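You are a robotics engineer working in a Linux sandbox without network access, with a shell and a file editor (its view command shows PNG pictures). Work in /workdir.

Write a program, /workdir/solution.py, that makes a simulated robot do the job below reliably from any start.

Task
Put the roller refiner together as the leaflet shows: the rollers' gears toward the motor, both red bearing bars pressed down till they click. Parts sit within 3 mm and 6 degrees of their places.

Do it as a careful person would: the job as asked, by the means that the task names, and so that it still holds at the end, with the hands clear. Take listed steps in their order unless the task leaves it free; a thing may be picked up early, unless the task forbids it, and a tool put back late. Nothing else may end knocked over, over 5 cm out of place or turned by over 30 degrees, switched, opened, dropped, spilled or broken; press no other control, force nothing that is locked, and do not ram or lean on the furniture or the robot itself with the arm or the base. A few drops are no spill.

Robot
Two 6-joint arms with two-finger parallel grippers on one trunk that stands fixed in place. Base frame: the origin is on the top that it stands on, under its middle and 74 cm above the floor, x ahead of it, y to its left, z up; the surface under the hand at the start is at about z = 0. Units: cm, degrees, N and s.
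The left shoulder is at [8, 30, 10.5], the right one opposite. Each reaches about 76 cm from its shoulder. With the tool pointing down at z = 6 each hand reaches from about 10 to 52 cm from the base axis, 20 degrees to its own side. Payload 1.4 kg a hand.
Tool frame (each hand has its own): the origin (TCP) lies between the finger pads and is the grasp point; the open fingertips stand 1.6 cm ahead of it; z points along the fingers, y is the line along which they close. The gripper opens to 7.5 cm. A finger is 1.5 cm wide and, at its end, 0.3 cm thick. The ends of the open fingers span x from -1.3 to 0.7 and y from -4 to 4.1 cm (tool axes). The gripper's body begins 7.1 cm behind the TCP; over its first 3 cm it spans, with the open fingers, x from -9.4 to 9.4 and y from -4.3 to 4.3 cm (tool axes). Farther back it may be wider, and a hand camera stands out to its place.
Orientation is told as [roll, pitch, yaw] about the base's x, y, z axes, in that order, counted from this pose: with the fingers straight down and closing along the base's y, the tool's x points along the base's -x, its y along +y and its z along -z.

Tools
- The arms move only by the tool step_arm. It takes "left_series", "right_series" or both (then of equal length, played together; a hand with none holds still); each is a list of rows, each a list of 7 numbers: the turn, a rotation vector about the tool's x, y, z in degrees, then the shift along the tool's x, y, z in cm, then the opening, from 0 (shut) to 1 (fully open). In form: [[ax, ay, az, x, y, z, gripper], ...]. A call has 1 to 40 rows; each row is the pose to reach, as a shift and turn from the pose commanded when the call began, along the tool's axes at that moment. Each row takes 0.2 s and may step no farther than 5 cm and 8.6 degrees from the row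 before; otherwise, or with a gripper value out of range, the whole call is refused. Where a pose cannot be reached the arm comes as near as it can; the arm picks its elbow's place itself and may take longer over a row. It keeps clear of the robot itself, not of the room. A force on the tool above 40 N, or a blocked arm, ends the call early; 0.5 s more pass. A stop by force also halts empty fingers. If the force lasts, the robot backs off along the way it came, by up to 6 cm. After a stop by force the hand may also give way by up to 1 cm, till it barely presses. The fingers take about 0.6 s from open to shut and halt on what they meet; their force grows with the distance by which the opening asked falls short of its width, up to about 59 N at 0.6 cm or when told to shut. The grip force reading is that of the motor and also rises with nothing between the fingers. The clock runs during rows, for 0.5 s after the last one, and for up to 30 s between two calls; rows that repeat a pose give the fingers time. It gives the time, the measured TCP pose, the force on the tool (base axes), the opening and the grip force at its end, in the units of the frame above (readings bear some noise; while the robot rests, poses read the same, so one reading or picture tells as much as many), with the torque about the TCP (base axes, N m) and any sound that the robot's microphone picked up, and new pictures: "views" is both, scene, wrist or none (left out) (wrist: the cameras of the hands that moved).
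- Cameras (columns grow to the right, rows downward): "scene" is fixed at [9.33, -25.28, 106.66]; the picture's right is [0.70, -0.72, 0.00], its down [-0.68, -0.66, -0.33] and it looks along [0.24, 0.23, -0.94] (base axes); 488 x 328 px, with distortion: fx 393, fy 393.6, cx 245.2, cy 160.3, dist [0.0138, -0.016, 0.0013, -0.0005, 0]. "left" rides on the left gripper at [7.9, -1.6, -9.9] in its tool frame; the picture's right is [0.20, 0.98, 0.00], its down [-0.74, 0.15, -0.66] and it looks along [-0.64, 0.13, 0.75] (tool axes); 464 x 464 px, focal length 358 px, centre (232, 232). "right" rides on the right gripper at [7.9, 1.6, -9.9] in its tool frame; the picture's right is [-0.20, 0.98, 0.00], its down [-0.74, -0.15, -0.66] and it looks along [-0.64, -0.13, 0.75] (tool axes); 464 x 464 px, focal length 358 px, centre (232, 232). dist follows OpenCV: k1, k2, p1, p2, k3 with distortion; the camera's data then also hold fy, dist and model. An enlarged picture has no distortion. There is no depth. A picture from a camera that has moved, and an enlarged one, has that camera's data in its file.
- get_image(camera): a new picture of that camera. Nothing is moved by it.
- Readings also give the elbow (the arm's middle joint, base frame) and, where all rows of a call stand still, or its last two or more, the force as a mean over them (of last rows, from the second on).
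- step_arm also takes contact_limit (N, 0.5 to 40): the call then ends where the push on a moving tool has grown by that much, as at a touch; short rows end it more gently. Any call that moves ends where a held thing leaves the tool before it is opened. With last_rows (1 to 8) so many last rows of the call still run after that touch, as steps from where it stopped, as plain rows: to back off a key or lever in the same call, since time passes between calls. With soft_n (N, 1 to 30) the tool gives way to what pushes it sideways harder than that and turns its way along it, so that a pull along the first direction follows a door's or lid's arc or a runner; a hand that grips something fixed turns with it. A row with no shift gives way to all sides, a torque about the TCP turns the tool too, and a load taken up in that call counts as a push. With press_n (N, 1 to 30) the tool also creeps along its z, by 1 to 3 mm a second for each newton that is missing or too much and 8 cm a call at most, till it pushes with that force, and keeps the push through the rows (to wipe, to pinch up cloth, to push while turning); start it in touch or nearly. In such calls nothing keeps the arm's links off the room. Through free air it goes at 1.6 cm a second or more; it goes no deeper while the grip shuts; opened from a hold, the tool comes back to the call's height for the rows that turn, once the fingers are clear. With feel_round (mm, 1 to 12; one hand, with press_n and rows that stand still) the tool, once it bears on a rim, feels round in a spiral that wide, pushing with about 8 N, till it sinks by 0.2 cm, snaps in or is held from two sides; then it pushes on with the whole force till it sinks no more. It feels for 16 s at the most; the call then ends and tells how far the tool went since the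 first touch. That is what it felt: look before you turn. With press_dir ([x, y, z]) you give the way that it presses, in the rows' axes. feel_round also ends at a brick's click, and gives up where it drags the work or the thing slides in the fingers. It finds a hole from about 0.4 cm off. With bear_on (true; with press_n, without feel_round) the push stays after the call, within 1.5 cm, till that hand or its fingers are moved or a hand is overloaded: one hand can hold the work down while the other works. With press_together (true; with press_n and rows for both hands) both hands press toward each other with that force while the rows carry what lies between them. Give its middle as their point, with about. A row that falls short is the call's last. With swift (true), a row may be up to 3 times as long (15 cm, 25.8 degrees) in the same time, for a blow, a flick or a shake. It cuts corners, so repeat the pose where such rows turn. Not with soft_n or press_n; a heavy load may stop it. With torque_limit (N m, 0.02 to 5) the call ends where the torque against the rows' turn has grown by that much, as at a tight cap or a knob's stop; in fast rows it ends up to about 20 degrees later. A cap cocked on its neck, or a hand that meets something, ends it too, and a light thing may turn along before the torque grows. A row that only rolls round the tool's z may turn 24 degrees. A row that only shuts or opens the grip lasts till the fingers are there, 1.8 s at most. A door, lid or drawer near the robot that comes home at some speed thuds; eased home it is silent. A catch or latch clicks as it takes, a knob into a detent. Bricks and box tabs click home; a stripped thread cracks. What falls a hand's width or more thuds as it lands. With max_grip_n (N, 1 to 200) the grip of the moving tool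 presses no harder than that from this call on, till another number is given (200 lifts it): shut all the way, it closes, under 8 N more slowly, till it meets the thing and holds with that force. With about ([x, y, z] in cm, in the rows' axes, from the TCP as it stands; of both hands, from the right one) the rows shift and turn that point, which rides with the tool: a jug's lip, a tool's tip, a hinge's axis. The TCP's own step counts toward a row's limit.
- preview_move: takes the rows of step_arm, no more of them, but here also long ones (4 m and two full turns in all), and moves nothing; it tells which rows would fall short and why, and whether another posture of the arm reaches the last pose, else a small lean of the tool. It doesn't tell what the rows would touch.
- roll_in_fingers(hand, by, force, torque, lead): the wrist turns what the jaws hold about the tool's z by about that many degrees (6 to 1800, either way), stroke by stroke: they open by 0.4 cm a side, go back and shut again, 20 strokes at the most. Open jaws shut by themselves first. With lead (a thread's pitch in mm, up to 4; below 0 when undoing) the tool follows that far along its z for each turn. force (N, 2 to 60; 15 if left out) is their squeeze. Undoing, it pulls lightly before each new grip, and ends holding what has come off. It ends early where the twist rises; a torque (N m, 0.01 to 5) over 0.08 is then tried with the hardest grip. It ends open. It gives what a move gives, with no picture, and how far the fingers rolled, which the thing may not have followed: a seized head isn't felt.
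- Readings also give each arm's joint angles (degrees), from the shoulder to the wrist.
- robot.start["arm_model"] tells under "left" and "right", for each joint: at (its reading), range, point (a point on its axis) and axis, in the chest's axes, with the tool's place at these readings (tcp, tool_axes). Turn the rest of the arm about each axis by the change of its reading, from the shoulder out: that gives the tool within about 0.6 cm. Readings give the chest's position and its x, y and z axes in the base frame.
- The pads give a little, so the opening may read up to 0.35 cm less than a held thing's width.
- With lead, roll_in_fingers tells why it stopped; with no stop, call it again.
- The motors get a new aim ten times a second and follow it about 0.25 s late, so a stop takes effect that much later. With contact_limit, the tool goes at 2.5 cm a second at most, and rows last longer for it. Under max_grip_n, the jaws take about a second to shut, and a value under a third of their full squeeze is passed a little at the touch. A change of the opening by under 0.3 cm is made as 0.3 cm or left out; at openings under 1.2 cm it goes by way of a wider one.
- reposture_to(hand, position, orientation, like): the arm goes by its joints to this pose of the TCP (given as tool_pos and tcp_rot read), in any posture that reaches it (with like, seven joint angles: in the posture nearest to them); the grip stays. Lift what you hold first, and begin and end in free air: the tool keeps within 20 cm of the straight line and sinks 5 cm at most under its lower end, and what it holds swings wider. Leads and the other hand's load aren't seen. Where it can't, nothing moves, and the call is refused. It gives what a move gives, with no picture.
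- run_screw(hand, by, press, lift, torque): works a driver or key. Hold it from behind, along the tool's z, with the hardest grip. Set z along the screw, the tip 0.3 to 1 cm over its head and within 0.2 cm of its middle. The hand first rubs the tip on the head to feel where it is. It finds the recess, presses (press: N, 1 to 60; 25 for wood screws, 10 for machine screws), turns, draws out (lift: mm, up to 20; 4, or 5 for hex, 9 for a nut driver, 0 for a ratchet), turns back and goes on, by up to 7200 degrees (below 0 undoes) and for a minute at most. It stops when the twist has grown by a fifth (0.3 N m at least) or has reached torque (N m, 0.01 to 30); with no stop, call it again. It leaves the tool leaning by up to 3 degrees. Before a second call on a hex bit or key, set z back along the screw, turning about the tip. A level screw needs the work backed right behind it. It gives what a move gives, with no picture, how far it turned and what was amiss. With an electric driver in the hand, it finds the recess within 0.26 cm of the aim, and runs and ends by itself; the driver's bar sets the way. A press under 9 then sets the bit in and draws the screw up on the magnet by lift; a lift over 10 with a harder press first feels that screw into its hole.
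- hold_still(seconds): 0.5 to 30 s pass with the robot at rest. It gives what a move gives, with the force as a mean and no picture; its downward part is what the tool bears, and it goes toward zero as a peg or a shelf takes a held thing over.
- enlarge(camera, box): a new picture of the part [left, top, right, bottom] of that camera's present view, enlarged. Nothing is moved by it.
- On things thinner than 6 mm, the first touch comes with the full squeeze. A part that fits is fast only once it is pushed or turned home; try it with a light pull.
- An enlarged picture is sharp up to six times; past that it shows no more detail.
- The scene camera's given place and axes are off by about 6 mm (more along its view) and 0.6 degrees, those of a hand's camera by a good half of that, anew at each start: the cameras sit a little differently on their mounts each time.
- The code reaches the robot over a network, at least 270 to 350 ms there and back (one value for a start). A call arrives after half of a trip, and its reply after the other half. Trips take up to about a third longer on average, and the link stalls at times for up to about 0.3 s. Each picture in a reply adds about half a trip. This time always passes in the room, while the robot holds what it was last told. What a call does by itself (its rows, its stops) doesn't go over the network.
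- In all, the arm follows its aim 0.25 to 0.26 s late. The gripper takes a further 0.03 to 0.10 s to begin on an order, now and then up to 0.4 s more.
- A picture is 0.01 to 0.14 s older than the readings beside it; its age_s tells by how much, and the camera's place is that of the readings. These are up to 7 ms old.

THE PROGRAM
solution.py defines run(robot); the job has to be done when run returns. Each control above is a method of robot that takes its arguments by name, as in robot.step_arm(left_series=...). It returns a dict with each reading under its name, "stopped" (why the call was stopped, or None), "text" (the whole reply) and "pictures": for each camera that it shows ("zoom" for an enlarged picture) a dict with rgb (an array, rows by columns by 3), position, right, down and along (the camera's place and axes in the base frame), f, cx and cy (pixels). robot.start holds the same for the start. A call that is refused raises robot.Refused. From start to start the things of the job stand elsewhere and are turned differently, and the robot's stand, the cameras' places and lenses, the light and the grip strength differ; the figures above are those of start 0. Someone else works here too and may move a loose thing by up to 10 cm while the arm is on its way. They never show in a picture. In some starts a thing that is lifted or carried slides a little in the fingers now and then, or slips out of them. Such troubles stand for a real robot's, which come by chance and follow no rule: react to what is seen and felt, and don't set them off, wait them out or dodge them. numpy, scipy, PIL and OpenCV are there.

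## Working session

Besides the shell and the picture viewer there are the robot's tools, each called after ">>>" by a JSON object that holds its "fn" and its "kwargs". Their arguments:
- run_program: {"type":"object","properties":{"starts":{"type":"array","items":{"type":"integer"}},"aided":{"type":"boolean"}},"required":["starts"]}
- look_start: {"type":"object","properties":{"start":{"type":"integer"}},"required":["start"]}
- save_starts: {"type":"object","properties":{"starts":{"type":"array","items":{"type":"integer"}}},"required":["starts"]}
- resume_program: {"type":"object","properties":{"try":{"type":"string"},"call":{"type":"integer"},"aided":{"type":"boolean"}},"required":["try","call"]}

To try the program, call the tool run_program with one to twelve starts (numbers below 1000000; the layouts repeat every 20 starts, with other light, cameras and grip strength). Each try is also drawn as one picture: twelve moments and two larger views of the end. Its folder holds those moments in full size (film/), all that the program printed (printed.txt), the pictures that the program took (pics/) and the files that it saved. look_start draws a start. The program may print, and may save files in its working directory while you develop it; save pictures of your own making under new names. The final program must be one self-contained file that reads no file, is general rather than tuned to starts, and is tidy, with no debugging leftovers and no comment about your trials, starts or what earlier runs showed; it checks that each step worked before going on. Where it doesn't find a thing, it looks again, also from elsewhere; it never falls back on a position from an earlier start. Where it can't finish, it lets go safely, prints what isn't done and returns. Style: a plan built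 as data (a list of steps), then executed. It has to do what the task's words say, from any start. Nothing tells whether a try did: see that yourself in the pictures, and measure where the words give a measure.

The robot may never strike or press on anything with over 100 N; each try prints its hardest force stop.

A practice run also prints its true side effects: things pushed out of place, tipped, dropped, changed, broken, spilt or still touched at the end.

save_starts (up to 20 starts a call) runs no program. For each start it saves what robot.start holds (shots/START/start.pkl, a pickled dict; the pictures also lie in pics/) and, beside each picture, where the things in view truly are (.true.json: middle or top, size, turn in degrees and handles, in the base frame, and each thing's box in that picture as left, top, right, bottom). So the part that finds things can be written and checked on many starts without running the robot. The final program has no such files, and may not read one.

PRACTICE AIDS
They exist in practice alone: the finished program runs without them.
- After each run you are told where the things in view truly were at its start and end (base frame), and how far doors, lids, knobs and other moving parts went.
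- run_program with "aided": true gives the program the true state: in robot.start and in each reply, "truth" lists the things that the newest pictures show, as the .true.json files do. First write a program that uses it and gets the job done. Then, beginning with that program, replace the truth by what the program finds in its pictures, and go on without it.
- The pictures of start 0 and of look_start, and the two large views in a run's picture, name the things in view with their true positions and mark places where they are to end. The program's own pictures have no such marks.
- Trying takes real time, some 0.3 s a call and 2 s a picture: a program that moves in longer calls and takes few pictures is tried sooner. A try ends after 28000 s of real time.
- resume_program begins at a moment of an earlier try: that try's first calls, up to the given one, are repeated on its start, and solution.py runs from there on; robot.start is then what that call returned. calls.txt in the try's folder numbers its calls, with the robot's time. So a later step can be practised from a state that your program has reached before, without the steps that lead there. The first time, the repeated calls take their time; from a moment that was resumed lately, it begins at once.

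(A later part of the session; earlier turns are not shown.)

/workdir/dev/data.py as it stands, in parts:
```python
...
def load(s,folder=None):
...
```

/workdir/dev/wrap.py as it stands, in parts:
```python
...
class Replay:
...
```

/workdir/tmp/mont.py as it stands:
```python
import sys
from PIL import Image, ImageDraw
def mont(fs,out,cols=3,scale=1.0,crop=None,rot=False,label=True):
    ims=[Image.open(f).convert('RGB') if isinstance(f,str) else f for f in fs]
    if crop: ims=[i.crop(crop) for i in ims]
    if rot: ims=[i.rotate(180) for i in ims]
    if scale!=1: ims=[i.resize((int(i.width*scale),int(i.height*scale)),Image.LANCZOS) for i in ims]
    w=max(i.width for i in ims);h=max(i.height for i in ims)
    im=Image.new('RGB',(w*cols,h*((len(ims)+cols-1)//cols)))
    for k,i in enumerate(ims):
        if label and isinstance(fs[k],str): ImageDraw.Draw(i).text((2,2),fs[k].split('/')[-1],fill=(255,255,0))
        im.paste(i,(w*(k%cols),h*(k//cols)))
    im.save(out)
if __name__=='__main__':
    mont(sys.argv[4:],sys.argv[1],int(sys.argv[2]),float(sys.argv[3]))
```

>>> {"fn": "run_program", "kwargs": {"starts": [162,163,164,165,166,168,171,172,173,175], "aided": true}}

```text
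start 162: the program ran to its end; ended at 1244 s after 533 calls; force stops 0; side effects: none; picture: runs/026_start162/film.png
truly, at the start (base frame, cm): drip pan middle [19.3, 10.0, 1.7], turned -136.0 degrees; refiner roller middle [37.6, 6.0, 4.0], turned -90.0 degrees; refiner roller middle [37.6, 13.0, 4.0], turned -90.0 degrees; refiner roller middle [37.6, 20.0, 4.0], turned -90.0 degrees; feed hopper middle [36.1, -33.5, 3.0], turned 16.0 degrees; take-off chute middle [46.1, -48.7, 1.6], turned -31.0 degrees; bearing bar middle [31.6, -50.2, 1.6], turned 27.0 degrees; bearing bar middle [18.5, -39.8, 1.5], turned -78.0 degrees; roller refiner middle [33.1, -12.1, 6.2], turned -90.0 degrees; refiner leaflet middle [60.3, -7.8, 13.3], turned -89.0 degrees; roller kit board middle [32.5, -12.5, 2.2], turned -90.0 degrees
truly, at the end (base frame, cm): drip pan middle [29.9, -11.6, 3.1], turned -90.0 degrees; refiner roller middle [30.2, -15.7, 6.5], turned -90.0 degrees; refiner roller middle [30.1, -11.6, 6.5], turned -90.0 degrees; refiner roller middle [30.1, -7.4, 6.5], turned -90.0 degrees; feed hopper middle [30.0, -9.5, 10.8], turned 90.0 degrees; take-off chute middle [30.0, -20.9, 6.2], turned -90.0 degrees; bearing bar middle [34.4, -11.5, 8.6], turned 90.0 degrees; bearing bar middle [25.6, -11.5, 8.6], turned 90.0 degrees; roller refiner middle [33.1, -12.1, 6.2], turned -90.0 degrees; roller kit board middle [32.5, -12.5, 2.2], turned -90.0 degrees
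Step: look over the table
Step: set the pan between the walls
Step: lay a roller into the slots on the chute's side
Step: lay a roller into the middle slots
Step: lay a roller into the last slots
Step: set a bar on the motor's wall
Step: press that bar till it clicks
Step: set a bar on the front wall
Step: press that bar till it clicks
Step: set the hopper on the tall pins
Step: set the chute on the low pins
Step: take the hands away
The refiner is put together.
calls 534 pics 157 real 1302 cpu 135

start 163: the program ran to its end; ended at 1306 s after 580 calls; force stops 0; side effects: none; picture: runs/026_start163/film.png
truly, at the start (base frame, cm): drip pan middle [20.2, 18.4, 1.5], turned -25.0 degrees; refiner roller middle [42.6, 16.0, 4.0], turned -90.0 degrees; refiner roller middle [42.6, 23.0, 4.0], turned -90.0 degrees; refiner roller middle [42.6, 30.0, 4.0], turned -90.0 degrees; feed hopper middle [42.3, -23.6, 3.0], turned -26.0 degrees; take-off chute middle [46.2, -37.6, 2.6], turned -75.0 degrees; bearing bar middle [34.7, -34.2, 1.5], turned -117.0 degrees; bearing bar middle [15.2, -10.9, 0.6], turned -97.0 degrees; roller refiner middle [38.1, -2.1, 6.2], turned -90.0 degrees; roller kit board middle [37.5, -2.5, 2.2], turned -90.0 degrees; refiner leaflet middle [66.7, -9.5, 13.3], turned -97.0 degrees
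truly, at the end (base frame, cm): drip pan middle [34.9, -1.5, 3.1], turned 90.0 degrees; refiner roller middle [35.2, -1.5, 6.5], turned -90.0 degrees; refiner roller middle [35.2, 2.6, 6.5], turned -90.0 degrees; refiner roller middle [35.2, -5.6, 6.5], turned -90.0 degrees; feed hopper middle [35.0, 0.5, 10.8], turned -90.0 degrees; take-off chute middle [35.0, -10.9, 6.2], turned -90.0 degrees; bearing bar middle [30.6, -1.5, 8.6], turned 91.0 degrees; bearing bar middle [39.4, -1.5, 8.6], turned 90.0 degrees
Step: look over the table
Step: set the pan between the walls
Step: lay a roller into the slots on the chute's side
Step: lay a roller into the middle slots
Step: lay a roller into the last slots
Step: set a bar on the motor's wall
Step: press that bar till it clicks
Step: set a bar on the front wall
Step: press that bar till it clicks
Step: set the hopper on the tall pins
Step: set the chute on the low pins
Step: take the hands away
The refiner is put together.
calls 581 pics 167 real 1394 cpu 150

start 164: the program ran to its end; ended at 1421 s after 651 calls; force stops 0; side effects: none; picture: runs/026_start164/film.png
truly, at the start (base frame, cm): drip pan middle [21.5, 21.8, 1.4], turned 98.0 degrees; refiner roller middle [42.6, 16.0, 4.0], turned -90.0 degrees; refiner roller middle [42.6, 23.0, 4.0], turned -90.0 degrees; refiner roller middle [42.6, 30.0, 4.0], turned -90.0 degrees; feed hopper middle [47.0, -21.4, 3.0], turned 16.0 degrees; take-off chute middle [41.2, -36.6, 2.7], turned -56.0 degrees; bearing bar middle [32.5, -26.5, 2.4], turned -90.0 degrees; bearing bar middle [22.6, -26.0, 1.2], turned 101.0 degrees; roller refiner middle [38.1, -2.1, 6.2], turned -90.0 degrees; roller kit board middle [37.5, -2.5, 2.2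], turned -90.0 degrees; refiner leaflet middle [68.0, -8.2, 13.3], turned -88.0 degrees
truly, at the end (base frame, cm): drip pan middle [35.1, -1.6, 3.1], turned 90.0 degrees; refiner roller middle [35.4, -5.6, 6.5], turned -90.0 degrees; refiner roller middle [35.2, -1.4, 6.5], turned -90.0 degrees; refiner roller middle [35.2, 2.6, 6.5], turned -90.0 degrees; feed hopper middle [35.0, 0.5, 10.8], turned 90.0 degrees; take-off chute middle [35.1, -10.9, 6.2], turned -90.0 degrees; bearing bar middle [39.5, -1.5, 8.6], turned -90.0 degrees; bearing bar middle [30.7, -1.5, 8.6], turned 90.0 degrees
Step: look over the table
Step: set the pan between the walls
  setback: the right arm falls short
  setback: the pan isn't where it was
Step: lay a roller into the slots on the chute's side
Step: lay a roller into the middle slots
Step: lay a roller into the last slots
Step: set a bar on the motor's wall
Step: press that bar till it clicks
Step: set a bar on the front wall
Step: press that bar till it clicks
Step: set the hopper on the tall pins
Step: set the chute on the low pins
  setback: the chute isn't where it was
Step: take the hands away
The refiner is put together.
calls 652 pics 189 real 1501 cpu 156

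start 165: the program ran to its end; ended at 1171 s after 518 calls; force stops 0; side effects: none; picture: runs/026_start165/film.png
truly, at the start (base frame, cm): drip pan middle [24.5, 26.7, 1.7], turned -118.0 degrees; refiner roller middle [42.6, 21.0, 4.0], turned -90.0 degrees; refiner roller middle [42.6, 28.0, 4.0], turned -90.0 degrees; refiner roller middle [42.6, 35.0, 4.0], turned -90.0 degrees; feed hopper middle [43.5, -16.5, 3.0], turned -90.0 degrees; take-off chute middle [52.2, -34.0, 1.5], turned -137.0 degrees; bearing bar middle [48.9, -22.6, 1.5], turned 5.0 degrees; bearing bar middle [12.5, -12.4, 0.6], turned 136.0 degrees; roller refiner middle [38.1, 2.9, 6.2], turned -90.0 degrees; roller kit board middle [37.5, 2.5, 2.2], turned -90.0 degrees; refiner leaflet middle [66.3, 8.7, 13.3], turned -88.0 degrees
truly, at the end (base frame, cm): drip pan middle [35.1, 3.5, 3.1], turned -90.0 degrees; refiner roller middle [35.1, -0.7, 6.5], turned -90.0 degrees; refiner roller middle [35.2, 3.4, 6.5], turned -90.0 degrees; refiner roller middle [35.1, 7.5, 6.5], turned -90.0 degrees; feed hopper middle [35.0, 5.6, 10.8], turned -90.0 degrees; take-off chute middle [35.0, -5.9, 6.2], turned -90.0 degrees; bearing bar middle [39.4, 3.5, 8.6], turned 90.0 degrees; bearing bar middle [30.6, 3.5, 8.6], turned 90.0 degrees
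Step: look over the table
Step: set the pan between the walls
Step: lay a roller into the slots on the chute's side
Step: lay a roller into the middle slots
Step: lay a roller into the last slots
Step: set a bar on the motor's wall
Step: press that bar till it clicks
Step: set a bar on the front wall
  setback: the right arm was stopped: out of reach
Step: press that bar till it clicks
Step: set the hopper on the tall pins
Step: set the chute on the low pins
Step: take the hands away
The refiner is put together.
calls 519 pics 154 real 1273 cpu 151

start 166: the program ran to its end; ended at 1201 s after 523 calls; force stops 0; side effects: none; picture: runs/026_start166/film.png
truly, at the start (base frame, cm): drip pan middle [20.5, 17.7, 1.7], turned 158.0 degrees; refiner roller middle [37.6, 16.0, 4.0], turned -90.0 degrees; refiner roller middle [37.6, 23.0, 4.0], turned -90.0 degrees; refiner roller middle [37.6, 30.0, 4.0], turned -90.0 degrees; feed hopper middle [45.8, -21.8, 3.0], turned -29.0 degrees; take-off chute middle [37.3, -41.5, 1.5], turned 38.0 degrees; bearing bar middle [30.2, -32.2, 1.5], turned -90.0 degrees; bearing bar middle [18.3, -13.9, 1.5], turned 92.0 degrees; roller refiner middle [33.1, -2.1, 6.2], turned -90.0 degrees; roller kit board middle [32.5, -2.5, 2.2], turned -90.0 degrees; refiner leaflet middle [64.4, -5.9, 13.3], turned -89.0 degrees
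truly, at the end (base frame, cm): drip pan middle [30.0, -1.5, 3.1], turned -90.0 degrees; refiner roller middle [30.1, -1.6, 6.5], turned -90.0 degrees; refiner roller middle [30.2, 2.5, 6.5], turned -90.0 degrees; refiner roller middle [30.2, -5.6, 6.5], turned -90.0 degrees; feed hopper middle [30.0, 0.6, 10.8], turned -90.0 degrees; take-off chute middle [30.0, -10.9, 6.2], turned -90.0 degrees; bearing bar middle [34.4, -1.5, 8.6], turned 90.0 degrees; bearing bar middle [25.6, -1.5, 8.6], turned 90.0 degrees
Step: look over the table
Step: set the pan between the walls
Step: lay a roller into the slots on the chute's side
Step: lay a roller into the middle slots
Step: lay a roller into the last slots
Step: set a bar on the motor's wall
Step: press that bar till it clicks
Step: set a bar on the front wall
Step: press that bar till it clicks
Step: set the hopper on the tall pins
Step: set the chute on the low pins
Step: take the hands away
The refiner is put together.
calls 524 pics 159 real 1311 cpu 149

start 168: the program ran to its end; ended at 1248 s after 557 calls; force stops 0; side effects: none; picture: runs/026_start168/film.png
truly, at the start (base frame, cm): drip pan middle [24.7, 26.8, 1.7], turned -85.0 degrees; refiner roller middle [42.6, 21.0, 4.0], turned -90.0 degrees; refiner roller middle [42.6, 28.0, 4.0], turned -90.0 degrees; refiner roller middle [42.6, 35.0, 4.0], turned -90.0 degrees; feed hopper middle [41.6, -18.1, 3.0], turned 95.0 degrees; take-off chute middle [52.7, -26.5, 1.4], turned -175.0 degrees; bearing bar middle [43.9, -36.0, 1.3], turned 11.0 degrees; bearing bar middle [16.9, -5.4, 0.6], turned 58.0 degrees; roller refiner middle [38.1, 2.9, 6.2], turned -90.0 degrees; roller kit board middle [37.5, 2.5, 2.2],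 turned -90.0 degrees; refiner leaflet middle [67.0, 9.2, 13.3], turned -86.0 degrees
truly, at the end (base frame, cm): drip pan middle [35.2, 3.6, 3.1], turned 90.0 degrees; refiner roller middle [35.3, 7.6, 6.5], turned -90.0 degrees; refiner roller middle [35.1, -0.6, 6.5], turned -90.0 degrees; refiner roller middle [35.2, 3.4, 6.5], turned -90.0 degrees; feed hopper middle [35.0, 5.6, 10.8], turned 90.0 degrees; take-off chute middle [35.0, -5.9, 6.2], turned -90.0 degrees; bearing bar middle [30.6, 3.5, 8.6], turned 90.0 degrees; bearing bar middle [39.4, 3.5, 8.6], turned 90.0 degrees
Step: look over the table
Step: set the pan between the walls
  setback: the pan has slid in the fingers
Step: lay a roller into the slots on the chute's side
Step: lay a roller into the middle slots
Step: lay a roller into the last slots
Step: set a bar on the motor's wall
Step: press that bar till it clicks
Step: set a bar on the front wall
Step: press that bar till it clicks
Step: set the hopper on the tall pins
Step: set the chute on the low pins
Step: take the hands away
The refiner is put together.
calls 558 pics 174 real 1420 cpu 169

start 171: the program ran to its end; ended at 1244 s after 538 calls; force stops 0; side effects: none; picture: runs/026_start171/film.png
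truly, at the start (base frame, cm): drip pan middle [19.8, 21.6, 1.4], turned 67.0 degrees; refiner roller middle [42.6, 16.0, 4.0], turned -90.0 degrees; refiner roller middle [42.6, 23.0, 4.0], turned -90.0 degrees; refiner roller middle [42.6, 30.0, 4.0], turned -90.0 degrees; feed hopper middle [40.6, -21.1, 3.0], turned 143.0 degrees; take-off chute middle [42.4, -41.6, 1.5], turned -72.0 degrees; bearing bar middle [31.9, -37.5, 1.5], turned 159.0 degrees; bearing bar middle [24.8, -24.0, 1.5], turned -95.0 degrees; roller refiner middle [38.1, -2.1, 6.2], turned -90.0 degrees; roller kit board middle [37.5, -2.5, 2.2], turned -90.0 degrees; refiner leaflet middle [65.7, -8.4, 13.3], turned -93.0 degrees
truly, at the end (base frame, cm): drip pan middle [35.0, -1.6, 3.1], turned -90.0 degrees; refiner roller middle [35.3, -5.6, 6.5], turned -90.0 degrees; refiner roller middle [35.3, -1.4, 6.5], turned -90.0 degrees; refiner roller middle [35.3, 2.6, 6.5], turned -90.0 degrees; feed hopper middle [35.0, 0.5, 10.8], turned 90.0 degrees; take-off chute middle [35.0, -10.9, 6.2], turned -90.0 degrees; bearing bar middle [30.6, -1.5, 8.6], turned 90.0 degrees; bearing bar middle [39.4, -1.5, 8.6], turned 90.0 degrees
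Step: look over the table
Step: set the pan between the walls
  setback: the fingers didn't close on the pan as they should
Step: lay a roller into the slots on the chute's side
Step: lay a roller into the middle slots
Step: lay a roller into the last slots
Step: set a bar on the motor's wall
Step: press that bar till it clicks
Step: set a bar on the front wall
Step: press that bar till it clicks
Step: set the hopper on the tall pins
Step: set the chute on the low pins
Step: take the hands away
The refiner is put together.
calls 539 pics 159 real 1376 cpu 180

start 172: the program ran to its end; ended at 1078 s after 471 calls; force stops 0; side effects: none; picture: runs/026_start172/film.png
truly, at the start (base frame, cm): drip pan middle [25.8, 20.4, 1.7], turned -19.0 degrees; refiner roller middle [42.6, 16.0, 4.0], turned -90.0 degrees; refiner roller middle [42.6, 23.0, 4.0], turned -90.0 degrees; refiner roller middle [42.6, 30.0, 4.0], turned -90.0 degrees; feed hopper middle [45.3, -22.2, 3.0], turned 10.0 degrees; take-off chute middle [39.3, -41.4, 1.5], turned 49.0 degrees; bearing bar middle [32.5, -26.5, 2.4], turned -90.0 degrees; bearing bar middle [23.8, -33.4, 1.5], turned 92.0 degrees; roller refiner middle [38.1, -2.1, 6.2], turned -90.0 degrees; roller kit board middle [37.5, -2.5, 2.2], turned -90.0 degrees; refiner leaflet middle [64.9, -12.8, 13.3], turned -94.0 degrees
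truly, at the end (base frame, cm): drip pan middle [34.9, -1.5, 3.1], turned 90.0 degrees; refiner roller middle [35.2, -1.4, 6.5], turned -90.0 degrees; refiner roller middle [35.0, -5.5, 6.5], turned -90.0 degrees; refiner roller middle [35.2, 2.6, 6.5], turned -90.0 degrees; feed hopper middle [35.0, 0.6, 10.8], turned 90.0 degrees; take-off chute middle [35.0, -10.9, 6.2], turned -90.0 degrees; bearing bar middle [39.4, -1.5, 8.6], turned -90.0 degrees; bearing bar middle [30.6, -1.5, 8.6], turned 90.0 degrees
Step: look over the table
Step: set the pan between the walls
Step: lay a roller into the slots on the chute's side
Step: lay a roller into the middle slots
Step: lay a roller into the last slots
Step: set a bar on the motor's wall
Step: press that bar till it clicks
Step: set a bar on the front wall
Step: press that bar till it clicks
Step: set the hopper on the tall pins
Step: set the chute on the low pins
Step: take the hands away
The refiner is put together.
calls 472 pics 151 real 1194 cpu 145

start 173: the program ran to its end; ended at 1199 s after 521 calls; force stops 0; side effects: none; picture: runs/026_start173/film.png
truly, at the start (base frame, cm): drip pan middle [22.6, 21.9, 1.6], turned 24.0 degrees; refiner roller middle [42.6, 16.0, 4.0], turned -90.0 degrees; refiner roller middle [42.6, 23.0, 4.0], turned -90.0 degrees; refiner roller middle [42.6, 30.0, 4.0], turned -90.0 degrees; feed hopper middle [45.8, -23.7, 3.0], turned 48.0 degrees; take-off chute middle [40.5, -37.9, 1.8], turned -46.0 degrees; bearing bar middle [32.5, -26.5, 2.4], turned -90.0 degrees; bearing bar middle [29.0, -34.5, 1.5], turned -10.0 degrees; roller refiner middle [38.1, -2.1, 6.2], turned -90.0 degrees; roller kit board middle [37.5, -2.5, 2.2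], turned -90.0 degrees; refiner leaflet middle [67.6, 6.6, 13.3], turned -86.0 degrees
truly, at the end (base frame, cm): drip pan middle [34.9, -1.6, 3.1], turned 90.0 degrees; refiner roller middle [35.2, -1.6, 6.5], turned -90.0 degrees; refiner roller middle [35.1, 2.5, 6.5], turned -90.0 degrees; refiner roller middle [35.0, -5.6, 6.5], turned -90.0 degrees; feed hopper middle [35.1, 0.6, 10.8], turned 90.0 degrees; take-off chute middle [35.1, -10.9, 6.2], turned -90.0 degrees; bearing bar middle [39.4, -1.5, 8.6], turned -90.0 degrees; bearing bar middle [30.6, -1.5, 8.6], turned 90.0 degrees
Step: look over the table
Step: set the pan between the walls
Step: lay a roller into the slots on the chute's side
Step: lay a roller into the middle slots
Step: lay a roller into the last slots
Step: set a bar on the motor's wall
Step: press that bar till it clicks
Step: set a bar on the front wall
Step: press that bar till it clicks
Step: set the hopper on the tall pins
Step: set the chute on the low pins
Step: take the hands away
The refiner is put together.
calls 522 pics 154 real 1293 cpu 143

start 175: the program ran to its end; ended at 1337 s after 552 calls; force stops 0; side effects: none; picture: runs/026_start175/film.png
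truly, at the start (base frame, cm): drip pan middle [20.3, 23.0, 1.7], turned -90.0 degrees; refiner roller middle [32.6, 16.0, 4.0], turned -90.0 degrees; refiner roller middle [32.6, 23.0, 4.0], turned -90.0 degrees; refiner roller middle [32.6, 30.0, 4.0], turned -90.0 degrees; feed hopper middle [28.4, -19.2, 3.0], turned -104.0 degrees; take-off chute middle [33.5, -33.8, 3.6], turned -90.0 degrees; bearing bar middle [24.4, -35.7, 1.5], turned 62.0 degrees; bearing bar middle [4.4, -13.8, 0.6], turned -32.0 degrees; refiner leaflet middle [56.5, -7.3, 13.3], turned -97.0 degrees; roller refiner middle [28.1, -2.1, 6.2], turned -90.0 degrees; roller kit board middle [27.5, -2.5, 2.2], turned -90.0 degrees
truly, at the end (base frame, cm): drip pan middle [25.0, -1.4, 3.1], turned -89.0 degrees; refiner roller middle [25.2, 2.6, 6.5], turned -90.0 degrees; refiner roller middle [25.2, -1.5, 6.5], turned -90.0 degrees; refiner roller middle [25.1, -5.6, 6.5], turned -90.0 degrees; feed hopper middle [25.0, 0.5, 10.8], turned -90.0 degrees; take-off chute middle [25.0, -10.9, 6.2], turned -90.0 degrees; bearing bar middle [29.4, -1.5, 8.6], turned 90.0 degrees; bearing bar middle [20.6, -1.5, 8.6], turned 90.0 degrees
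Step: look over the table
Step: set the pan between the walls
Step: lay a roller into the slots on the chute's side
Step: lay a roller into the middle slots
Step: lay a roller into the last slots
Step: set a bar on the motor's wall
Step: press that bar till it clicks
Step: set a bar on the front wall
  setback: the right arm finds no free way
  setback: the right arm was stopped: out of reach
  setback: the right arm was stopped: out of reach
  setback: the right arm finds no free way
  setback: the right arm was stopped: out of reach
Step: press that bar till it clicks
Step: set the hopper on the tall pins
Step: set the chute on the low pins
Step: take the hands away
The refiner is put together.
calls 553 pics 169 real 1459 cpu 251
```

```bash
cd /workdir; ls shots | head -30 | tr '\n' ' '; python3 - <<'E'
import json,glob
f=sorted(glob.glob('/workdir/shots/*/*scene*.true.json')+glob.glob('/workdir/shots/*/pics/*scene*.true.json')+glob.glob('/workdir/start0/pics/*.true.json'))[0];print(f);d=json.load(open(f))
print(str(d)[:1500])
E
./tr 026_start171 "chute's side" 170 | sed -n '1,52p'
```

```text
0 1 10 11 12 13 14 15 16 17 18 19 2 3 4 5 6 7 8 9 /workdir/shots/0/pics/000_scene.true.json
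{'time_s': 0.0, 'things': [{'name': 'drip pan', 'centre': [30.3, 23.0, 1.7], 'size': [17.0, 7.4, 1.6], 'yaw': -90.0, 'tilt': 0, 'foot_top_z': [0.9, 2.5], 'box': [146, 95, 203, 150]}, {'name': 'refiner roller', 'centre': [42.6, 16.0, 4.0], 'size': [4.0, 4.0, 11.8], 'yaw': -90.0, 'tilt': 90, 'foot_top_z': [2.0, 6.0], 'box': [206, 88, 240, 121]}, {'name': 'refiner roller', 'centre': [42.6, 23.0, 4.0], 'size': [4.0, 4.0, 11.8], 'yaw': -90.0, 'tilt': 90, 'foot_top_z': [2.0, 6.0], 'box': [189, 73, 224, 105]}, {'name': 'refiner roller', 'centre': [42.6, 30.0, 4.0], 'size': [4.0, 4.0, 11.8], 'yaw': -90.0, 'tilt': 90, 'foot_top_z': [2.0, 6.0], 'box': [173, 65, 207, 90]}, {'name': 'feed hopper', 'centre': [45.2, -21.7, 3.0], 'size': [5.4, 9.9, 4.2], 'yaw': -66.0, 'tilt': 0, 'foot_top_z': [0.9, 5.1], 'box': [312, 173, 340, 208]}, {'name': 'take-off chute', 'centre': [49.5, -39.2, 1.7], 'size': [6.3, 9.9, 4.1], 'yaw': 82.0, 'tilt': 21, 'foot_top_z': [-1.5, 4.9], 'box': [369, 210, 403, 243]}, {'name': 'bearing bar', 'centre': [36.3, -25.3, 1.5], 'size': [13.6, 1.2, 2.9], 'yaw': -99.0, 'tilt': 90, 'foot_top_z': [0.9, 2.1], 'box': [292, 204, 317, 233]}, {'name': 'bearing bar', 'centre': [15.2, -9.2, 0.6], 'size': [13.6, 1.2, 2.9], 'yaw': -123.0, 'tilt': 90, 'foot_top_z': [0.0, 1.2], 'box': [204, 213, 222, 265]}, {'name': 'roller refiner', 'centre': [38.1, -2.1, 6.2], 'size': [21.8, 18.8, 10.6], 'yaw': -90.0, 'tilt': 0, 'foot_top_z': [0.9, 11.5], 'box': [206, 117, 304, 210]}, {'name': 'rolle
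[141] ## Step: lay a roller into the slots on the chute's side
[141] plan_pick 0.4 left g1 open 6.4 part [42.97 30.13 3.27] 0.2s
[141] plan_pick 0.4 left g1 open 6.4 part [43. 22.99 3.84] 0.1s
[141] plan_pick 0.4 left g1 open 6.4 part [42.98 15.97 3.86] 0.3s
[142] travel right to [25.39 -43.81 27.18] qerr [0.96 0.52 -0.67 -0.24 0.89 0.81] 0.1s
[143] travel left to [40.51 16.11 11.91] qerr [0.25 0.81 -0.46 0.6 0.44 -0.41] 0.1s
[144] fit#73 part ROLLER s 0.43/0.31 w 10.2 moved [-0.09 0.05 -0.09] [-0. -0.5 -0.6]
[146] l settle2 4.69 to [42.03 16.09 7.19] err [-0.08 0.12 -0.26] 0.54deg F [0. 1. -2.] sag [-0.14 -0.29 -0.1 -0.08 -0.08 -0.13]
[147] fit#74 part ROLLER s 0.46/0.41 w 16.7 moved [-0.05 0.04 0.02] [-0.3 0.1 0.1]
[150] l settle3 0.29 to [41.99 16.14 7.22] err [-0.07 -0.04 -0.06] 0.29deg F [-1. -0. 0.] sag [0.09 -0.02 -0.08 -0.08 -0.05 0.02]
[151] l approach1 2.57 to [42.87 16.08 4.77] err [0.08 -0.04 0.07] 0.15deg F [-0. 1. 2.]
[152] set_jaws left 0.00 -> 3.92 0.0s
[153] fit#75 refit ROLLER s 0.51/0.48 w 15.1 moved [-0.11 -0.01 -0.01] [0. 0.2 0.1]
[153] at [7.36 17.73 2.84] yaw -0.4 up [-0.1 -1.] true [7.6 17.5 3.1] yaw 0 tilt 90 inhand [0.52 -0.01 0.94]
[154] l approach1 5.75 to [42.96 16.16 10.57] err [0.12 0.07 -0.18] 0.16deg F [-1. -0. -6.]
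[155] fit#76 refit ROLLER s 0.51/0.46 w 15.9 moved [-0.02 -0. 0.] [-0. -0. -0.]
[155] at [7.39 17.8 8.44] yaw -0.3 up [-0.2 -0.9] true [7.5 17.5 8.5] yaw 0 tilt 90 inhand [0.53 -0.01 0.93]
[156] travel left to [35.83 -5.53 15.62] qerr [0.2 -0.92 0.76 -0.51 0.45 0.39] 0.3s
[158] l settle2 0.37 to [35.83 -5.53 15.62] err [0.06 0.02 -0.07] 0.13deg F [-1. 3. -7.] sag [-0.03 0.01 -0.28 0.13 -0.2 -0.06]
[159] travel right to [38.17 -16.21 15.93] qerr [-0.25 -0.02 -0.76 1.13 0.53 -0.96] 0.0s
[159] watch 1 camera [-3.06 -18.89 26.08] own [-10.52 -4.53 21.37] 1.0s
[161] fit#77 sight REFINER s 0.48/0.41 w 17.1 moved [0.17 -0.03 0.12] [-0.4 -0.2 -0.4]
[161] fit#78 sight REFINER s 0.28/0.19 w 10.3 moved [-0.36 0.31 -0.19] [-0.1 -0.4 0.]
[161] fit#79 gauge ROLLER s 0.48/0.46 w 17.5 moved [-0.07 -0.06 -0.08] [0. 0.1 0.4]
[161] at [0.06 -4.14 13.51] yaw 0.4 up [-0.2 -7.6] true [0.1 -4.1 13.4] yaw 0 tilt 90
[161] fit#80 gauge ROLLER s 0.48/0.46 w 17.5 moved [-0. -0. -0.] [0. 0. 0.]
[161] at [0.05 -4.15 13.51] yaw 0.4 up [-0.2 -7.6] true [0.1 -4.1 13.4] yaw 0 tilt 90
[162] l approach1 0.90 to [35.9 -5.47 14.65] err [0.16 -0.01 -0.1] 0.24deg F [2. -3. -3.]
[163] l approach1 0.97 to [35.9 -5.47 13.59] err [0.12 -0.07 -0.05] 0.24deg F [2. -4. -3.]
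[164] l approach1 1.01 to [35.9 -5.47 12.54] err [0.09 -0.07 -0.04] 0.29deg F [5. -7. -1.]
[166] fit#81 sight REFINER s 0.44/0.37 w 18.5 moved [0.16 -0.01 0.19] [-0.4 0. -0.2]
[166] fit#82 sight REFINER s 0.28/0.20 w 10.3 moved [-0.35 0.31 -0.22] [-0.2 -0.4 -0.]
[166] fit#83 gauge ROLLER s 0.45/0.38 w 16.5 moved [-0.04 0. -0.15] [0. -0.1 -0.4]
[166] at [0.11 -4.17 10.31] yaw -0.1 up [-0.1 -7.4] true [0.1 -4.2 10.3] yaw 0 tilt 90
[167] l approach1 0.57 to [35.95 -5.47 11.94] err [0.04 0.01 -0.18] 0.31deg F [-0. 2. -5.]
[168] l approach1 0.57 to [35.95 -5.47 11.19] err [0.05 -0.06 0.06] 0.12deg F [4. -6. -2.]
[170] fit#84 sight REFINER s 0.43/0.33 w 18.5 moved [0.19 0.07 0.2] [-0.4 -0. -0.1]
[170] fit#85 sight REFINER s 0.28/0.22 w 9.7 moved [-0.36 0.28 -0.19] [-0.1 -0.2 0.1]
[170] fit#86 gauge ROLLER s 0.45/0.35 w 16.4 moved [0. -0.04 0.01] [-0.2 -0. 0.1]
[170] at [0.12 -4.2 9.07] yaw 0.0 up [-0. -7.7] true [0.2 -4.2 9.] yaw 0 tilt 90
[172] l settle2 0.13 to [35.95 -5.43 11.18] err [-0.05 0.01 -0.07] 0.22deg F [-1. 3. -7.] sag [-0.01 -0.1 -0.23 -0.01 -0.24 -0.08]
[173] l approach1 0.86 to [35.95 -5.43 10.25] err [0.09 -0.05 0.18] 0.09deg F [4. -5. -1.]
[174] l approach1 1.11 to [35.95 -5.43 9.33] err [0.14 -0.06 -0.12] 0.09deg F [2. -3. -2.]
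[175] l approach1 0.82 to [35.95 -5.43 8.4] err [0.12 -0.09 0.01] 0.07deg F [2. -2. -3.]
[176] l approach1 0.94 to [35.95 -5.43 7.48] err [0.09 -0.08 0.23] 0.07deg F [2. -3. 0.]
[178] fit#87 sight REFINER s 0.41/0.30 w 20.3 moved [0.1 0.05 0.12] [-0.4 -0. -0.2]
[178] fit#88 sight REFINER s 0.30/0.24 w 10.5 moved [-0.36 0.28 -0.14] [0.1 -0.4 0.]
[178] fit#89 gauge ROLLER s 0.46/0.42 w 12.9 moved [0.08 0.04 0.1] [-0. 0.1 0.1]
[178] at [0.23 -4.15 5.63] yaw 0.1 up [-0. -7.5] true [0.3 -4.1 5.6] yaw 0 tilt 90
[178] fit#90 gauge ROLLER s 0.46/0.42 w 13.0 moved [-0. 0. 0.] [-0. -0. 0.]
[178] at [0.23 -4.15 5.63] yaw 0.1 up [-0. -7.5] true [0.3 -4.1 5.6] yaw 0 tilt 90
[180] set_jaws left 6.40 -> 6.42 0.0s
```

```bash
cd /workdir; python3 -c "
import json
d=json.load(open('shots/0/pics/000_scene.true.json'));print(d.keys(),{k for t in d['things'] for k in t})"; ./tr 026_start164 "set the pan" 170 | grep -v "sight REF" | sed -n '1,48p'; echo; ./tr 026_start165 "front wall" 170 | grep -B8 -A12 "setback"
```

```text
dict_keys(['time_s', 'things']) {'yaw', 'tilt', 'size', 'name', 'foot_top_z', 'centre', 'box'}
[72] ## Step: set the pan between the walls
[72] plan_pick 7.6 right g6 open 1.3 part [21.72 22. 0.07] 1.3s
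[73] travel left to [25.8 43.7 26.74] qerr [-0.32 0.19 -0.26 0.26 -0.33 0.45] 0.0s
[74] travel right to [19.15 13.12 9.01] qerr [-0.25 -1.07 0.35 -0.17 -0.41 -0.23] 0.1s
[75] fit#38 part PAN s 0.38/0.18 w 9.4 moved [0.53 0.02 0.68] [-0.1 -5.2 0.3]
[77] r settle2 4.95 to [21.42 13.42 5.2] err [0. -0.16 -0.19] 0.45deg F [-1. 0. 1.] sag [0.04 -0.11 -0.17 -0.12 -0.01 0.01]
[78] fit#39 part PAN s 0.41/0.32 w 14.1 moved [-0.33 -0.08 0.43] [-0.3 2.9 -0.1]
[80] r settle2 0.73 to [21.25 13.36 5.72] err [0.01 0.09 -0.11] 0.22deg F [0. 4. -0.] sag [0.09 -0.22 -0.2 0.16 0.17 0.15]
[81] r approach1 2.49 to [22.43 13.49 3.4] err [-0.01 0.04 0.4] 0.42deg F [-0. -1. 2.]
[82] set_jaws right 0.00 -> 0.21 0.0s
[83] fit#40 refit PAN s 0.42/0.18 w 10.3 moved [0.14 -0.01 -0.09] [-0. 0.1 -0.]
[83] at [-13.33 23.28 0.99] yaw -82.5 up [0.5 7.] true [-13.5 23.4 0.5] yaw 188 tilt 8 inhand [0.25 8.42 1.93]
[84] r approach1 7.76 to [22.42 13.48 11.53] err [0.05 -0.03 0.58] 0.55deg F [1. 2. 0.]
[85] fit#41 refit PAN s 0.42/0.34 w 10.3 moved [-0.01 -0.07 -0.17] [-0.8 -0. 0.6]
[85] at [-13.32 23.23 9.2] yaw -81.9 up [0.9 7.3] true [-13.4 23.3 8.6] yaw 187 tilt 8 inhand [0.35 8.35 2.07]
[86] travel right to [34.82 -9.77 15.25] qerr [0.41 -0.07 -0.19 0.34 0.36 0.46] 0.1s
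[88] r settle2 0.21 to [34.82 -9.77 15.25] err [-0.12 0.03 0.01] 0.10deg F [-2. -1. -4.] sag [-0.06 -0.16 -0.23 0.01 0.14 -0.01]
[89] travel left to [40.61 11.88 19.34] qerr [0.29 -0.57 0.14 0.3 -0.35 0.42] 0.0s
[89] watch 1 camera [5.99 16.34 30.6] own [-11.7 -6.95 20.86] 1.1s
[91] fit#44 gauge PAN s 0.33/0.21 w 9.9 moved [0. 0.34 0.02] [-1.3 0.6 -1.1]
[91] at [-0.12 0.36 12.42] yaw -91.1 up [1.4 -0.6] true [0. 0.3 12.2] yaw 179 tilt 2
[91] fit#45 gauge PAN s 0.32/0.18 w 9.3 moved [0.07 -0.03 -0.2] [-0.2 -0.5 0.1]
[91] at [-0.05 0.34 12.22] yaw -91.1 up [1.6 -0.1] true [0. 0.3 12.2] yaw 179 tilt 2
[97] r settle6 0.46 to [34.91 -10.14 15.2] err [0.05 -0.04 0.03] 0.25deg F [-2. -1. -3.] sag [0.08 0.03 -0.16 0.1 0.04 0.08]
[99] fit#48 gauge PAN s 0.32/0.20 w 9.5 moved [0.06 -0.06 -0.03] [-0. -1.6 -0.]
[99] at [0.16 -0.11 12.41] yaw -90.3 up [-0. 1.6] true [0.2 -0.1 12.4] yaw 180 tilt 1
[101] r settle2 0.12 to [34.91 -10.08 15.24] err [0. -0. -0.04] 0.17deg F [1. 1. -0.] sag [0.1 -0.08 -0.1 0.04 0.1 0.17]
[102] r approach1 0.96 to [34.91 -10.08 14.24] err [0. 0.02 0.15] 0.05deg F [2. 1. -1.]
[103] r approach1 1.15 to [34.91 -10.08 13.24] err [0.01 0.08 0.12] 0.13deg F [2. 1. -0.]
[104] r approach1 1.12 to [34.91 -10.08 12.24] err [0.04 0.04 -0.11] 0.05deg F [2. 2. 0.]
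[106] fit#51 gauge PAN s 0.34/0.17 w 10.5 moved [-0.02 -0.01 -0.05] [0.1 0.9 0.]
[106] at [0.01 0.04 9.24] yaw -90.0 up [-0.1 -0.9] true [0.1 0. 9.2] yaw 180 tilt 1
[107] r approach1 0.88 to [34.89 -10.07 11.25] err [0.06 -0. 0.21] 0.46deg F [2. 2. -1.]
[108] r approach1 1.26 to [34.89 -10.07 10.2] err [0.07 0.01 -0.08] 0.26deg F [-0. -2. -1.]
[109] r approach1 0.97 to [34.89 -10.07 9.15] err [0.1 0.07 0.1] 0.26deg F [-0. -1. -0.]
[110] r approach1 1.15 to [34.89 -10.07 8.1] err [0.04 0.02 0.12] 0.18deg F [-1. -1. -0.]
[111] r approach1 1.17 to [34.89 -10.07 7.05] err [0. -0.01 0.12] 0.18deg F [0. -1. 0.]
[112] r approach1 1.17 to [34.89 -10.07 6.] err [-0. -0.04 0.08] 0.26deg F [-2. -1. -1.]
[114] fit#54 gauge PAN s 0.29/0.20 w 6.6 moved [0.09 -0.06 0.08] [-0.1 -0.9 -0.]
[114] at [0.12 -0.09 3.27] yaw -90.3 up [0.1 0.9] true [0.2 -0.1 3.3] yaw 180 tilt 0
[114] fit#55 gauge PAN s 0.33/0.28 w 8.2 moved [-0.08 0. -0.11] [0.1 -2.8 -0.1]
[114] at [0.04 -0.09 3.17] yaw -90.4 up [-0. 3.6] true [0.2 -0.1 3.3] yaw 180 tilt 0
[120] r settle6 0.17 to [35.03 -10.02 6.05] err [0.05 -0.05 0.04] 0.24deg F [0. -0. -1.] sag [0.03 -0. -0.15 0.03 0.01 0.17]
[121] r approach1 0.70 to [35.03 -10.02 5.4] err [0.01 0.03 0.15] 0.30deg F [1. -0. -1.]
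[122] r approach1 0.80 to [35.03 -10.02 4.75] err [0. 0.04 0.51] 0.30deg F [1. -1. 4.]
[124] fit#58 gauge PAN s 0.27/0.27 w 5.4 moved [0.13 -0.09 0.06] [0.1 1.7 0.2]
[124] at [0.16 -0.05 2.39] yaw -89.9 up [-0.2 -1.4] true [0.3 0. 2.4] yaw 180 tilt 3
[124] fit#59 gauge PAN s 0.32/0.13 w 7.7 moved [-0.32 0.1 0.36] [0.9 3.2 -0.5]

[337] plan_pick 14.7 right g337 open 1.9 part [12.92 -12.08 0.4] 9.4s
[338] travel left to [25.4 43.12 26.48] qerr [0.11 0.27 -0.19 -0.57 0.4 0.47] 0.0s
[339] travel right to [10.42 -8.62 9.06] qerr [-0.28 0.07 -0.6 0.24 0.26 0.17] 0.0s
[340] fit#145 part BAR s 0.71/0.70 w 15.3 moved [-0.07 0.03 0.04] [0.7 -0.5 0.1]
[342] r settle2 5.12 to [9.55 -8.11 4.31] err [0.08 -0.05 -0.04] 0.21deg F [1. 0. -1.] sag [0.2 -0.12 0.01 -0.11 0.05 0.27]
[343] fit#146 part BAR s 0.67/0.65 w 22.7 moved [0.05 0. 0.05] [0.6 -0.6 -0.1]
[345] r settle2 0.12 to [9.57 -8.14 4.37] err [-0. 0.01 0.02] 0.15deg F [-1. 1. 0.] sag [0.14 -0.08 0.01 -0.09 -0.04 0.12]
[346] r approach1 2.61 to [9.21 -7.8 1.81] err [0.14 -0.11 0.61] 0.47deg F [2. 1. 2.]
[346] ## setback: the right arm was stopped: out of reach
[348] set_jaws left 1.50 -> 1.51 0.0s
[351] r approach1 7.04 to [10.63 -8.48 9.3] err [-0.1 -0.09 -0.27] 0.01deg F [-2. 0. -2.]
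[352] plan_pick 13.4 right g62 open 1.9 part [12.9 -12.05 0.5] 2.1s
[353] travel right to [17.58 -15.73 9.16] qerr [0.26 0.05 -0.49 -0.12 -0.19 -0.32] 0.0s
[354] fit#147 part BAR s 0.65/0.61 w 14.2 moved [-0.19 -0.21 0.04] [-2. 0.9 -0.5]
[356] r settle2 5.05 to [17.37 -15.8 4.33] err [-0.13 -0.07 -0.09] 0.27deg F [0. -0. -1.] sag [-0.1 0.02 -0.2 -0.05 -0.04 -0.1]
[357] fit#148 part BAR s 0.59/0.47 w 19.7 moved [-0.06 -0.07 -0.19] [-2.6 0.3 0.4]
[360] r settle3 0.24 to [17.35 -15.65 4.26] err [-0.01 -0.03 0.04] 0.05deg F [-0. -1. -0.] sag [0.09 -0.13 -0.04 0.05 -0.04 0.19]
[361] r approach1 2.64 to [17.27 -15.83 1.67] err [-0.03 0.01 0.02] 0.27deg F [-1. 1. 1.]
[362] set_jaws right 0.00 -> 0.99 0.0s
[363] fit#149 refit BAR s 0.52/0.47 w 13.8 moved [0.03 -0.17 0.09] [-2.8 2.8 0.3]
[363] at [-22.97 -16.18 -0.47] yaw -43.5 up [1.4 -56.7] true [-22.5 -15.9 -0.2] yaw 226 tilt 94 inhand [5.63 -1.01 1.2]
```

```bash
cd /workdir; ./tr 026_start175 "front wall" 170 | grep -v "sight REF" | sed -n '1,50p'; cat > tmp/t62.py <<'E'
from data import *
for run in sys.argv[1:]:
    r=wrap.Replay('runs/'+run)
    for i,x in enumerate(r.log):
        if isinstance(x[2],dict) and 'out of reach' in x[2].get('text',''):
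            print(run,i,[l for l in x[2]['text'].splitlines() if 'reach' in l], len(list(x[1].values())[-1]))
E
./py tmp/t62.py 026_start165 026_start175
```

```text
[350] ## Step: set a bar on the front wall
[350] plan_pick 13.8 right g63 open 2.5 part [4.65 -13.96 0.6] 1.4s
[351] travel left to [25.81 43.07 25.96] qerr [0.16 0.42 -0.52 -0.19 0.88 0.81] 0.0s
[351] ## setback: the right arm finds no free way
[353] set_jaws left 1.50 -> 1.50 0.0s
[356] plan_pick 18.7 right g60 open 3.5 part [4.65 -13.96 0.6] 1.8s
[357] travel right to [3.69 -13.83 7.81] qerr [-0.54 0.03 -0.21 0.07 0.41 -0.12] 0.0s
[358] fit#170 part BAR s 0.55/0.46 w 13.5 moved [-0.08 0.67 0.27] [2.7 0.1 -0.4]
[360] r settle2 5.02 to [1.16 -11.91 4.13] err [0.03 -0.03 -0.06] 0.21deg F [0. 1. 0.] sag [0.02 0.12 -0.17 0.12 -0.1 -0.15]
[361] fit#171 part BAR s 0.56/0.48 w 21.1 moved [-0.03 0.05 -0.02] [-0. 0.2 0.]
[363] r settle2 0.11 to [1.15 -11.86 4.13] err [0.02 -0.06 -0.05] 0.38deg F [-2. -2. -1.] sag [0.17 -0.06 -0.14 -0.1 0.08 0.33]
[364] r approach1 2.59 to [-0.17 -11.03 2.04] err [0.91 -0.57 1.47] 0.33deg F [2. 0. 1.]
[364] ## setback: the right arm was stopped: out of reach
[368] r approach1 5.84 to [3.96 -13.72 7.87] err [0.01 -0.13 -0.21] 0.58deg F [-2. -1. -2.]
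[369] plan_pick 20.5 right g60 open 3.5 part [4.54 -13.23 0.84] 2.3s
[370] travel right to [3.62 -13.43 8.06] qerr [0.02 0.24 -0.2 0.21 0.38 -0.17] 0.0s
[371] fit#172 part BAR s 0.57/0.48 w 13.1 moved [0.03 0.06 -0.06] [1. -0.7 -0.3]
[373] r settle2 5.03 to [1.14 -11.84 4.05] err [-0.09 -0.04 -0.07] 0.23deg F [1. -1. -0.] sag [-0.18 -0.13 -0.08 0.13 0.06 -0.15]
[374] fit#173 part BAR s 0.55/0.47 w 20.1 moved [-0.01 -0.04 0.06] [-0.9 0.6 0.3]
[377] r settle3 0.19 to [1.16 -11.84 4.13] err [-0.08 0.05 0.09] 0.12deg F [1. 1. 0.] sag [-0.03 -0.12 -0.21 0.18 -0.01 0.06]
[378] r approach1 2.62 to [-0.15 -11.01 2.04] err [0.8 -0.47 1.36] 0.22deg F [3. 1. 1.]
[378] ## setback: the right arm was stopped: out of reach
[382] r approach1 5.92 to [3.72 -13.43 8.05] err [-0.04 -0.19 -0.3] 0.61deg F [-0. -0. -2.]
[383] plan_pick 17.7 right g360 open 3.5 part [4.56 -13.21 0.84] 7.5s
[383] ## setback: the right arm finds no free way
[387] plan_pick 20.3 right g352 open 3.5 part [4.56 -13.21 0.84] 8.0s
[388] travel right to [3.09 -13.09 8.48] qerr [-0.06 0.18 0.45 0.12 -0.49 -0.3] 0.0s
[389] fit#174 part BAR s 0.54/0.43 w 12.5 moved [-0.04 0.02 -0.05] [0.5 -0.3 0.1]
[391] r settle2 4.77 to [0.87 -11.73 4.25] err [0.05 -0.15 -0.13] 0.47deg F [-1. -1. -0.] sag [-0.03 -0.07 -0.12 -0.16 -0.11 -0.12]
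[392] fit#175 part BAR s 0.55/0.47 w 19.8 moved [0.03 -0.01 0.05] [-0.5 0.5 -0.1]
[394] r settle2 0.26 to [0.93 -11.71 4.32] err [0.06 0.03 -0.04] 0.25deg F [-0. -2. -1.] sag [0.22 -0.25 -0.1 -0.21 0.06 0.36]
[395] r approach1 2.59 to [-0.22 -10.97 2.11] err [0.08 -0.04 0.32] 0.41deg F [1. 0. 1.]
[395] ## setback: the right arm was stopped: out of reach
[399] r approach1 6.98 to [2.99 -13.32 8.22] err [0.03 -0.24 -0.24] 0.58deg F [-2. -1. -2.]
[400] plan_pick 21.8 right g352 open 3.5 part [4.55 -13.21 0.85] 7.8s
[401] travel right to [3.11 -13.09 8.49] qerr [-0.17 0.2 0.48 0.13 -0.06 -0.29] 0.0s
[402] fit#176 part BAR s 0.58/0.50 w 13.6 moved [0.12 -0.06 -0.15] [1.7 -0.7 0.]
[404] r settle2 4.79 to [1. -11.87 4.16] err [0.07 -0.1 -0.11] 0.42deg F [-1. -0. -1.] sag [0.13 -0.11 -0.09 -0.14 -0.01 -0.03]
[405] fit#177 part BAR s 0.56/0.48 w 20.1 moved [0.01 -0.1 0.16] [-1.8 0.7 0.1]
[408] r settle3 0.29 to [1.05 -11.88 4.32] err [-0.01 0.04 0.] 0.16deg F [-1. 0. -0.] sag [-0.01 -0.29 -0.04 0.14 -0.05 0.07]
[409] r approach1 2.59 to [-0.11 -11.15 2.11] err [0.1 -0.09 0.34] 0.16deg F [2. 0. 0.]
[410] set_jaws right 0.00 -> 0.98 0.0s
[411] fit#178 refit BAR s 0.54/0.46 w 15.2 moved [-0.19 0.05 0.03] [-0. 0.2 -0.5]
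[411] at [-20.77 -11.6 -0.04] yaw 148.1 up [1.9 -57.3] true [-20.4 -12.4 -0.3] yaw 58 tilt 90 inhand [5.02 -0.84 -1.23]
[412] r approach1 7.48 to [-0.01 -11.24 9.93] err [0.18 -0.13 0.25] 0.57deg F [1. -0. -2.]
[413] fit#179 refit BAR s 0.59/0.53 w 17.1 moved [-0.01 0.04 -0.02] [0.3 0.1 0.2]
[413] at [-20.6 -11.65 7.6] yaw 148.3 up [2.5 -57.2] true [-20.4 -12.4 7.4] yaw 58 tilt 90 inhand [5. -0.87 -1.2]
[414] travel right to [30.11 -0.87 17.02] qerr [0.34 -0.76 -0.11 0.87 0.37 -0.09] 10.3s
[415] fit#180 refit BAR s 0.56/0.50 w 16.0 moved [-0. -0. -0.06] [0.4 -0.2 0.]
[415] at [-0.9 0.57 17.52] yaw -0.4 up [-29.5 -38.] true [-1. 0.7 17.7] yaw 270 tilt 58 inhand [5. -0.9 -1.15]
026_start165 346 ["right hand out of reach, approached as far as the arm can: row 7 (row 7: the arm would meet the robot's body; short by 0.4 cm and 0.0 degrees)"] 8
026_start175 364 ["right hand out of reach, approached as far as the arm can: row 4 (row 4: the arm would meet the robot's body; short by 0.5 cm and 0.0 degrees)"] 8
026_start175 378 ["right hand out of reach, approached as far as the arm can: row 5 (row 5: the arm would meet the robot's body; short by 0.7 cm and 0.0 degrees)"] 8
026_start175 395 ["right hand out of reach, approached as far as the arm can: row 8 (row 8: the arm would meet the robot's body; short by 0.4 cm and 0.0 degrees)"] 8
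```

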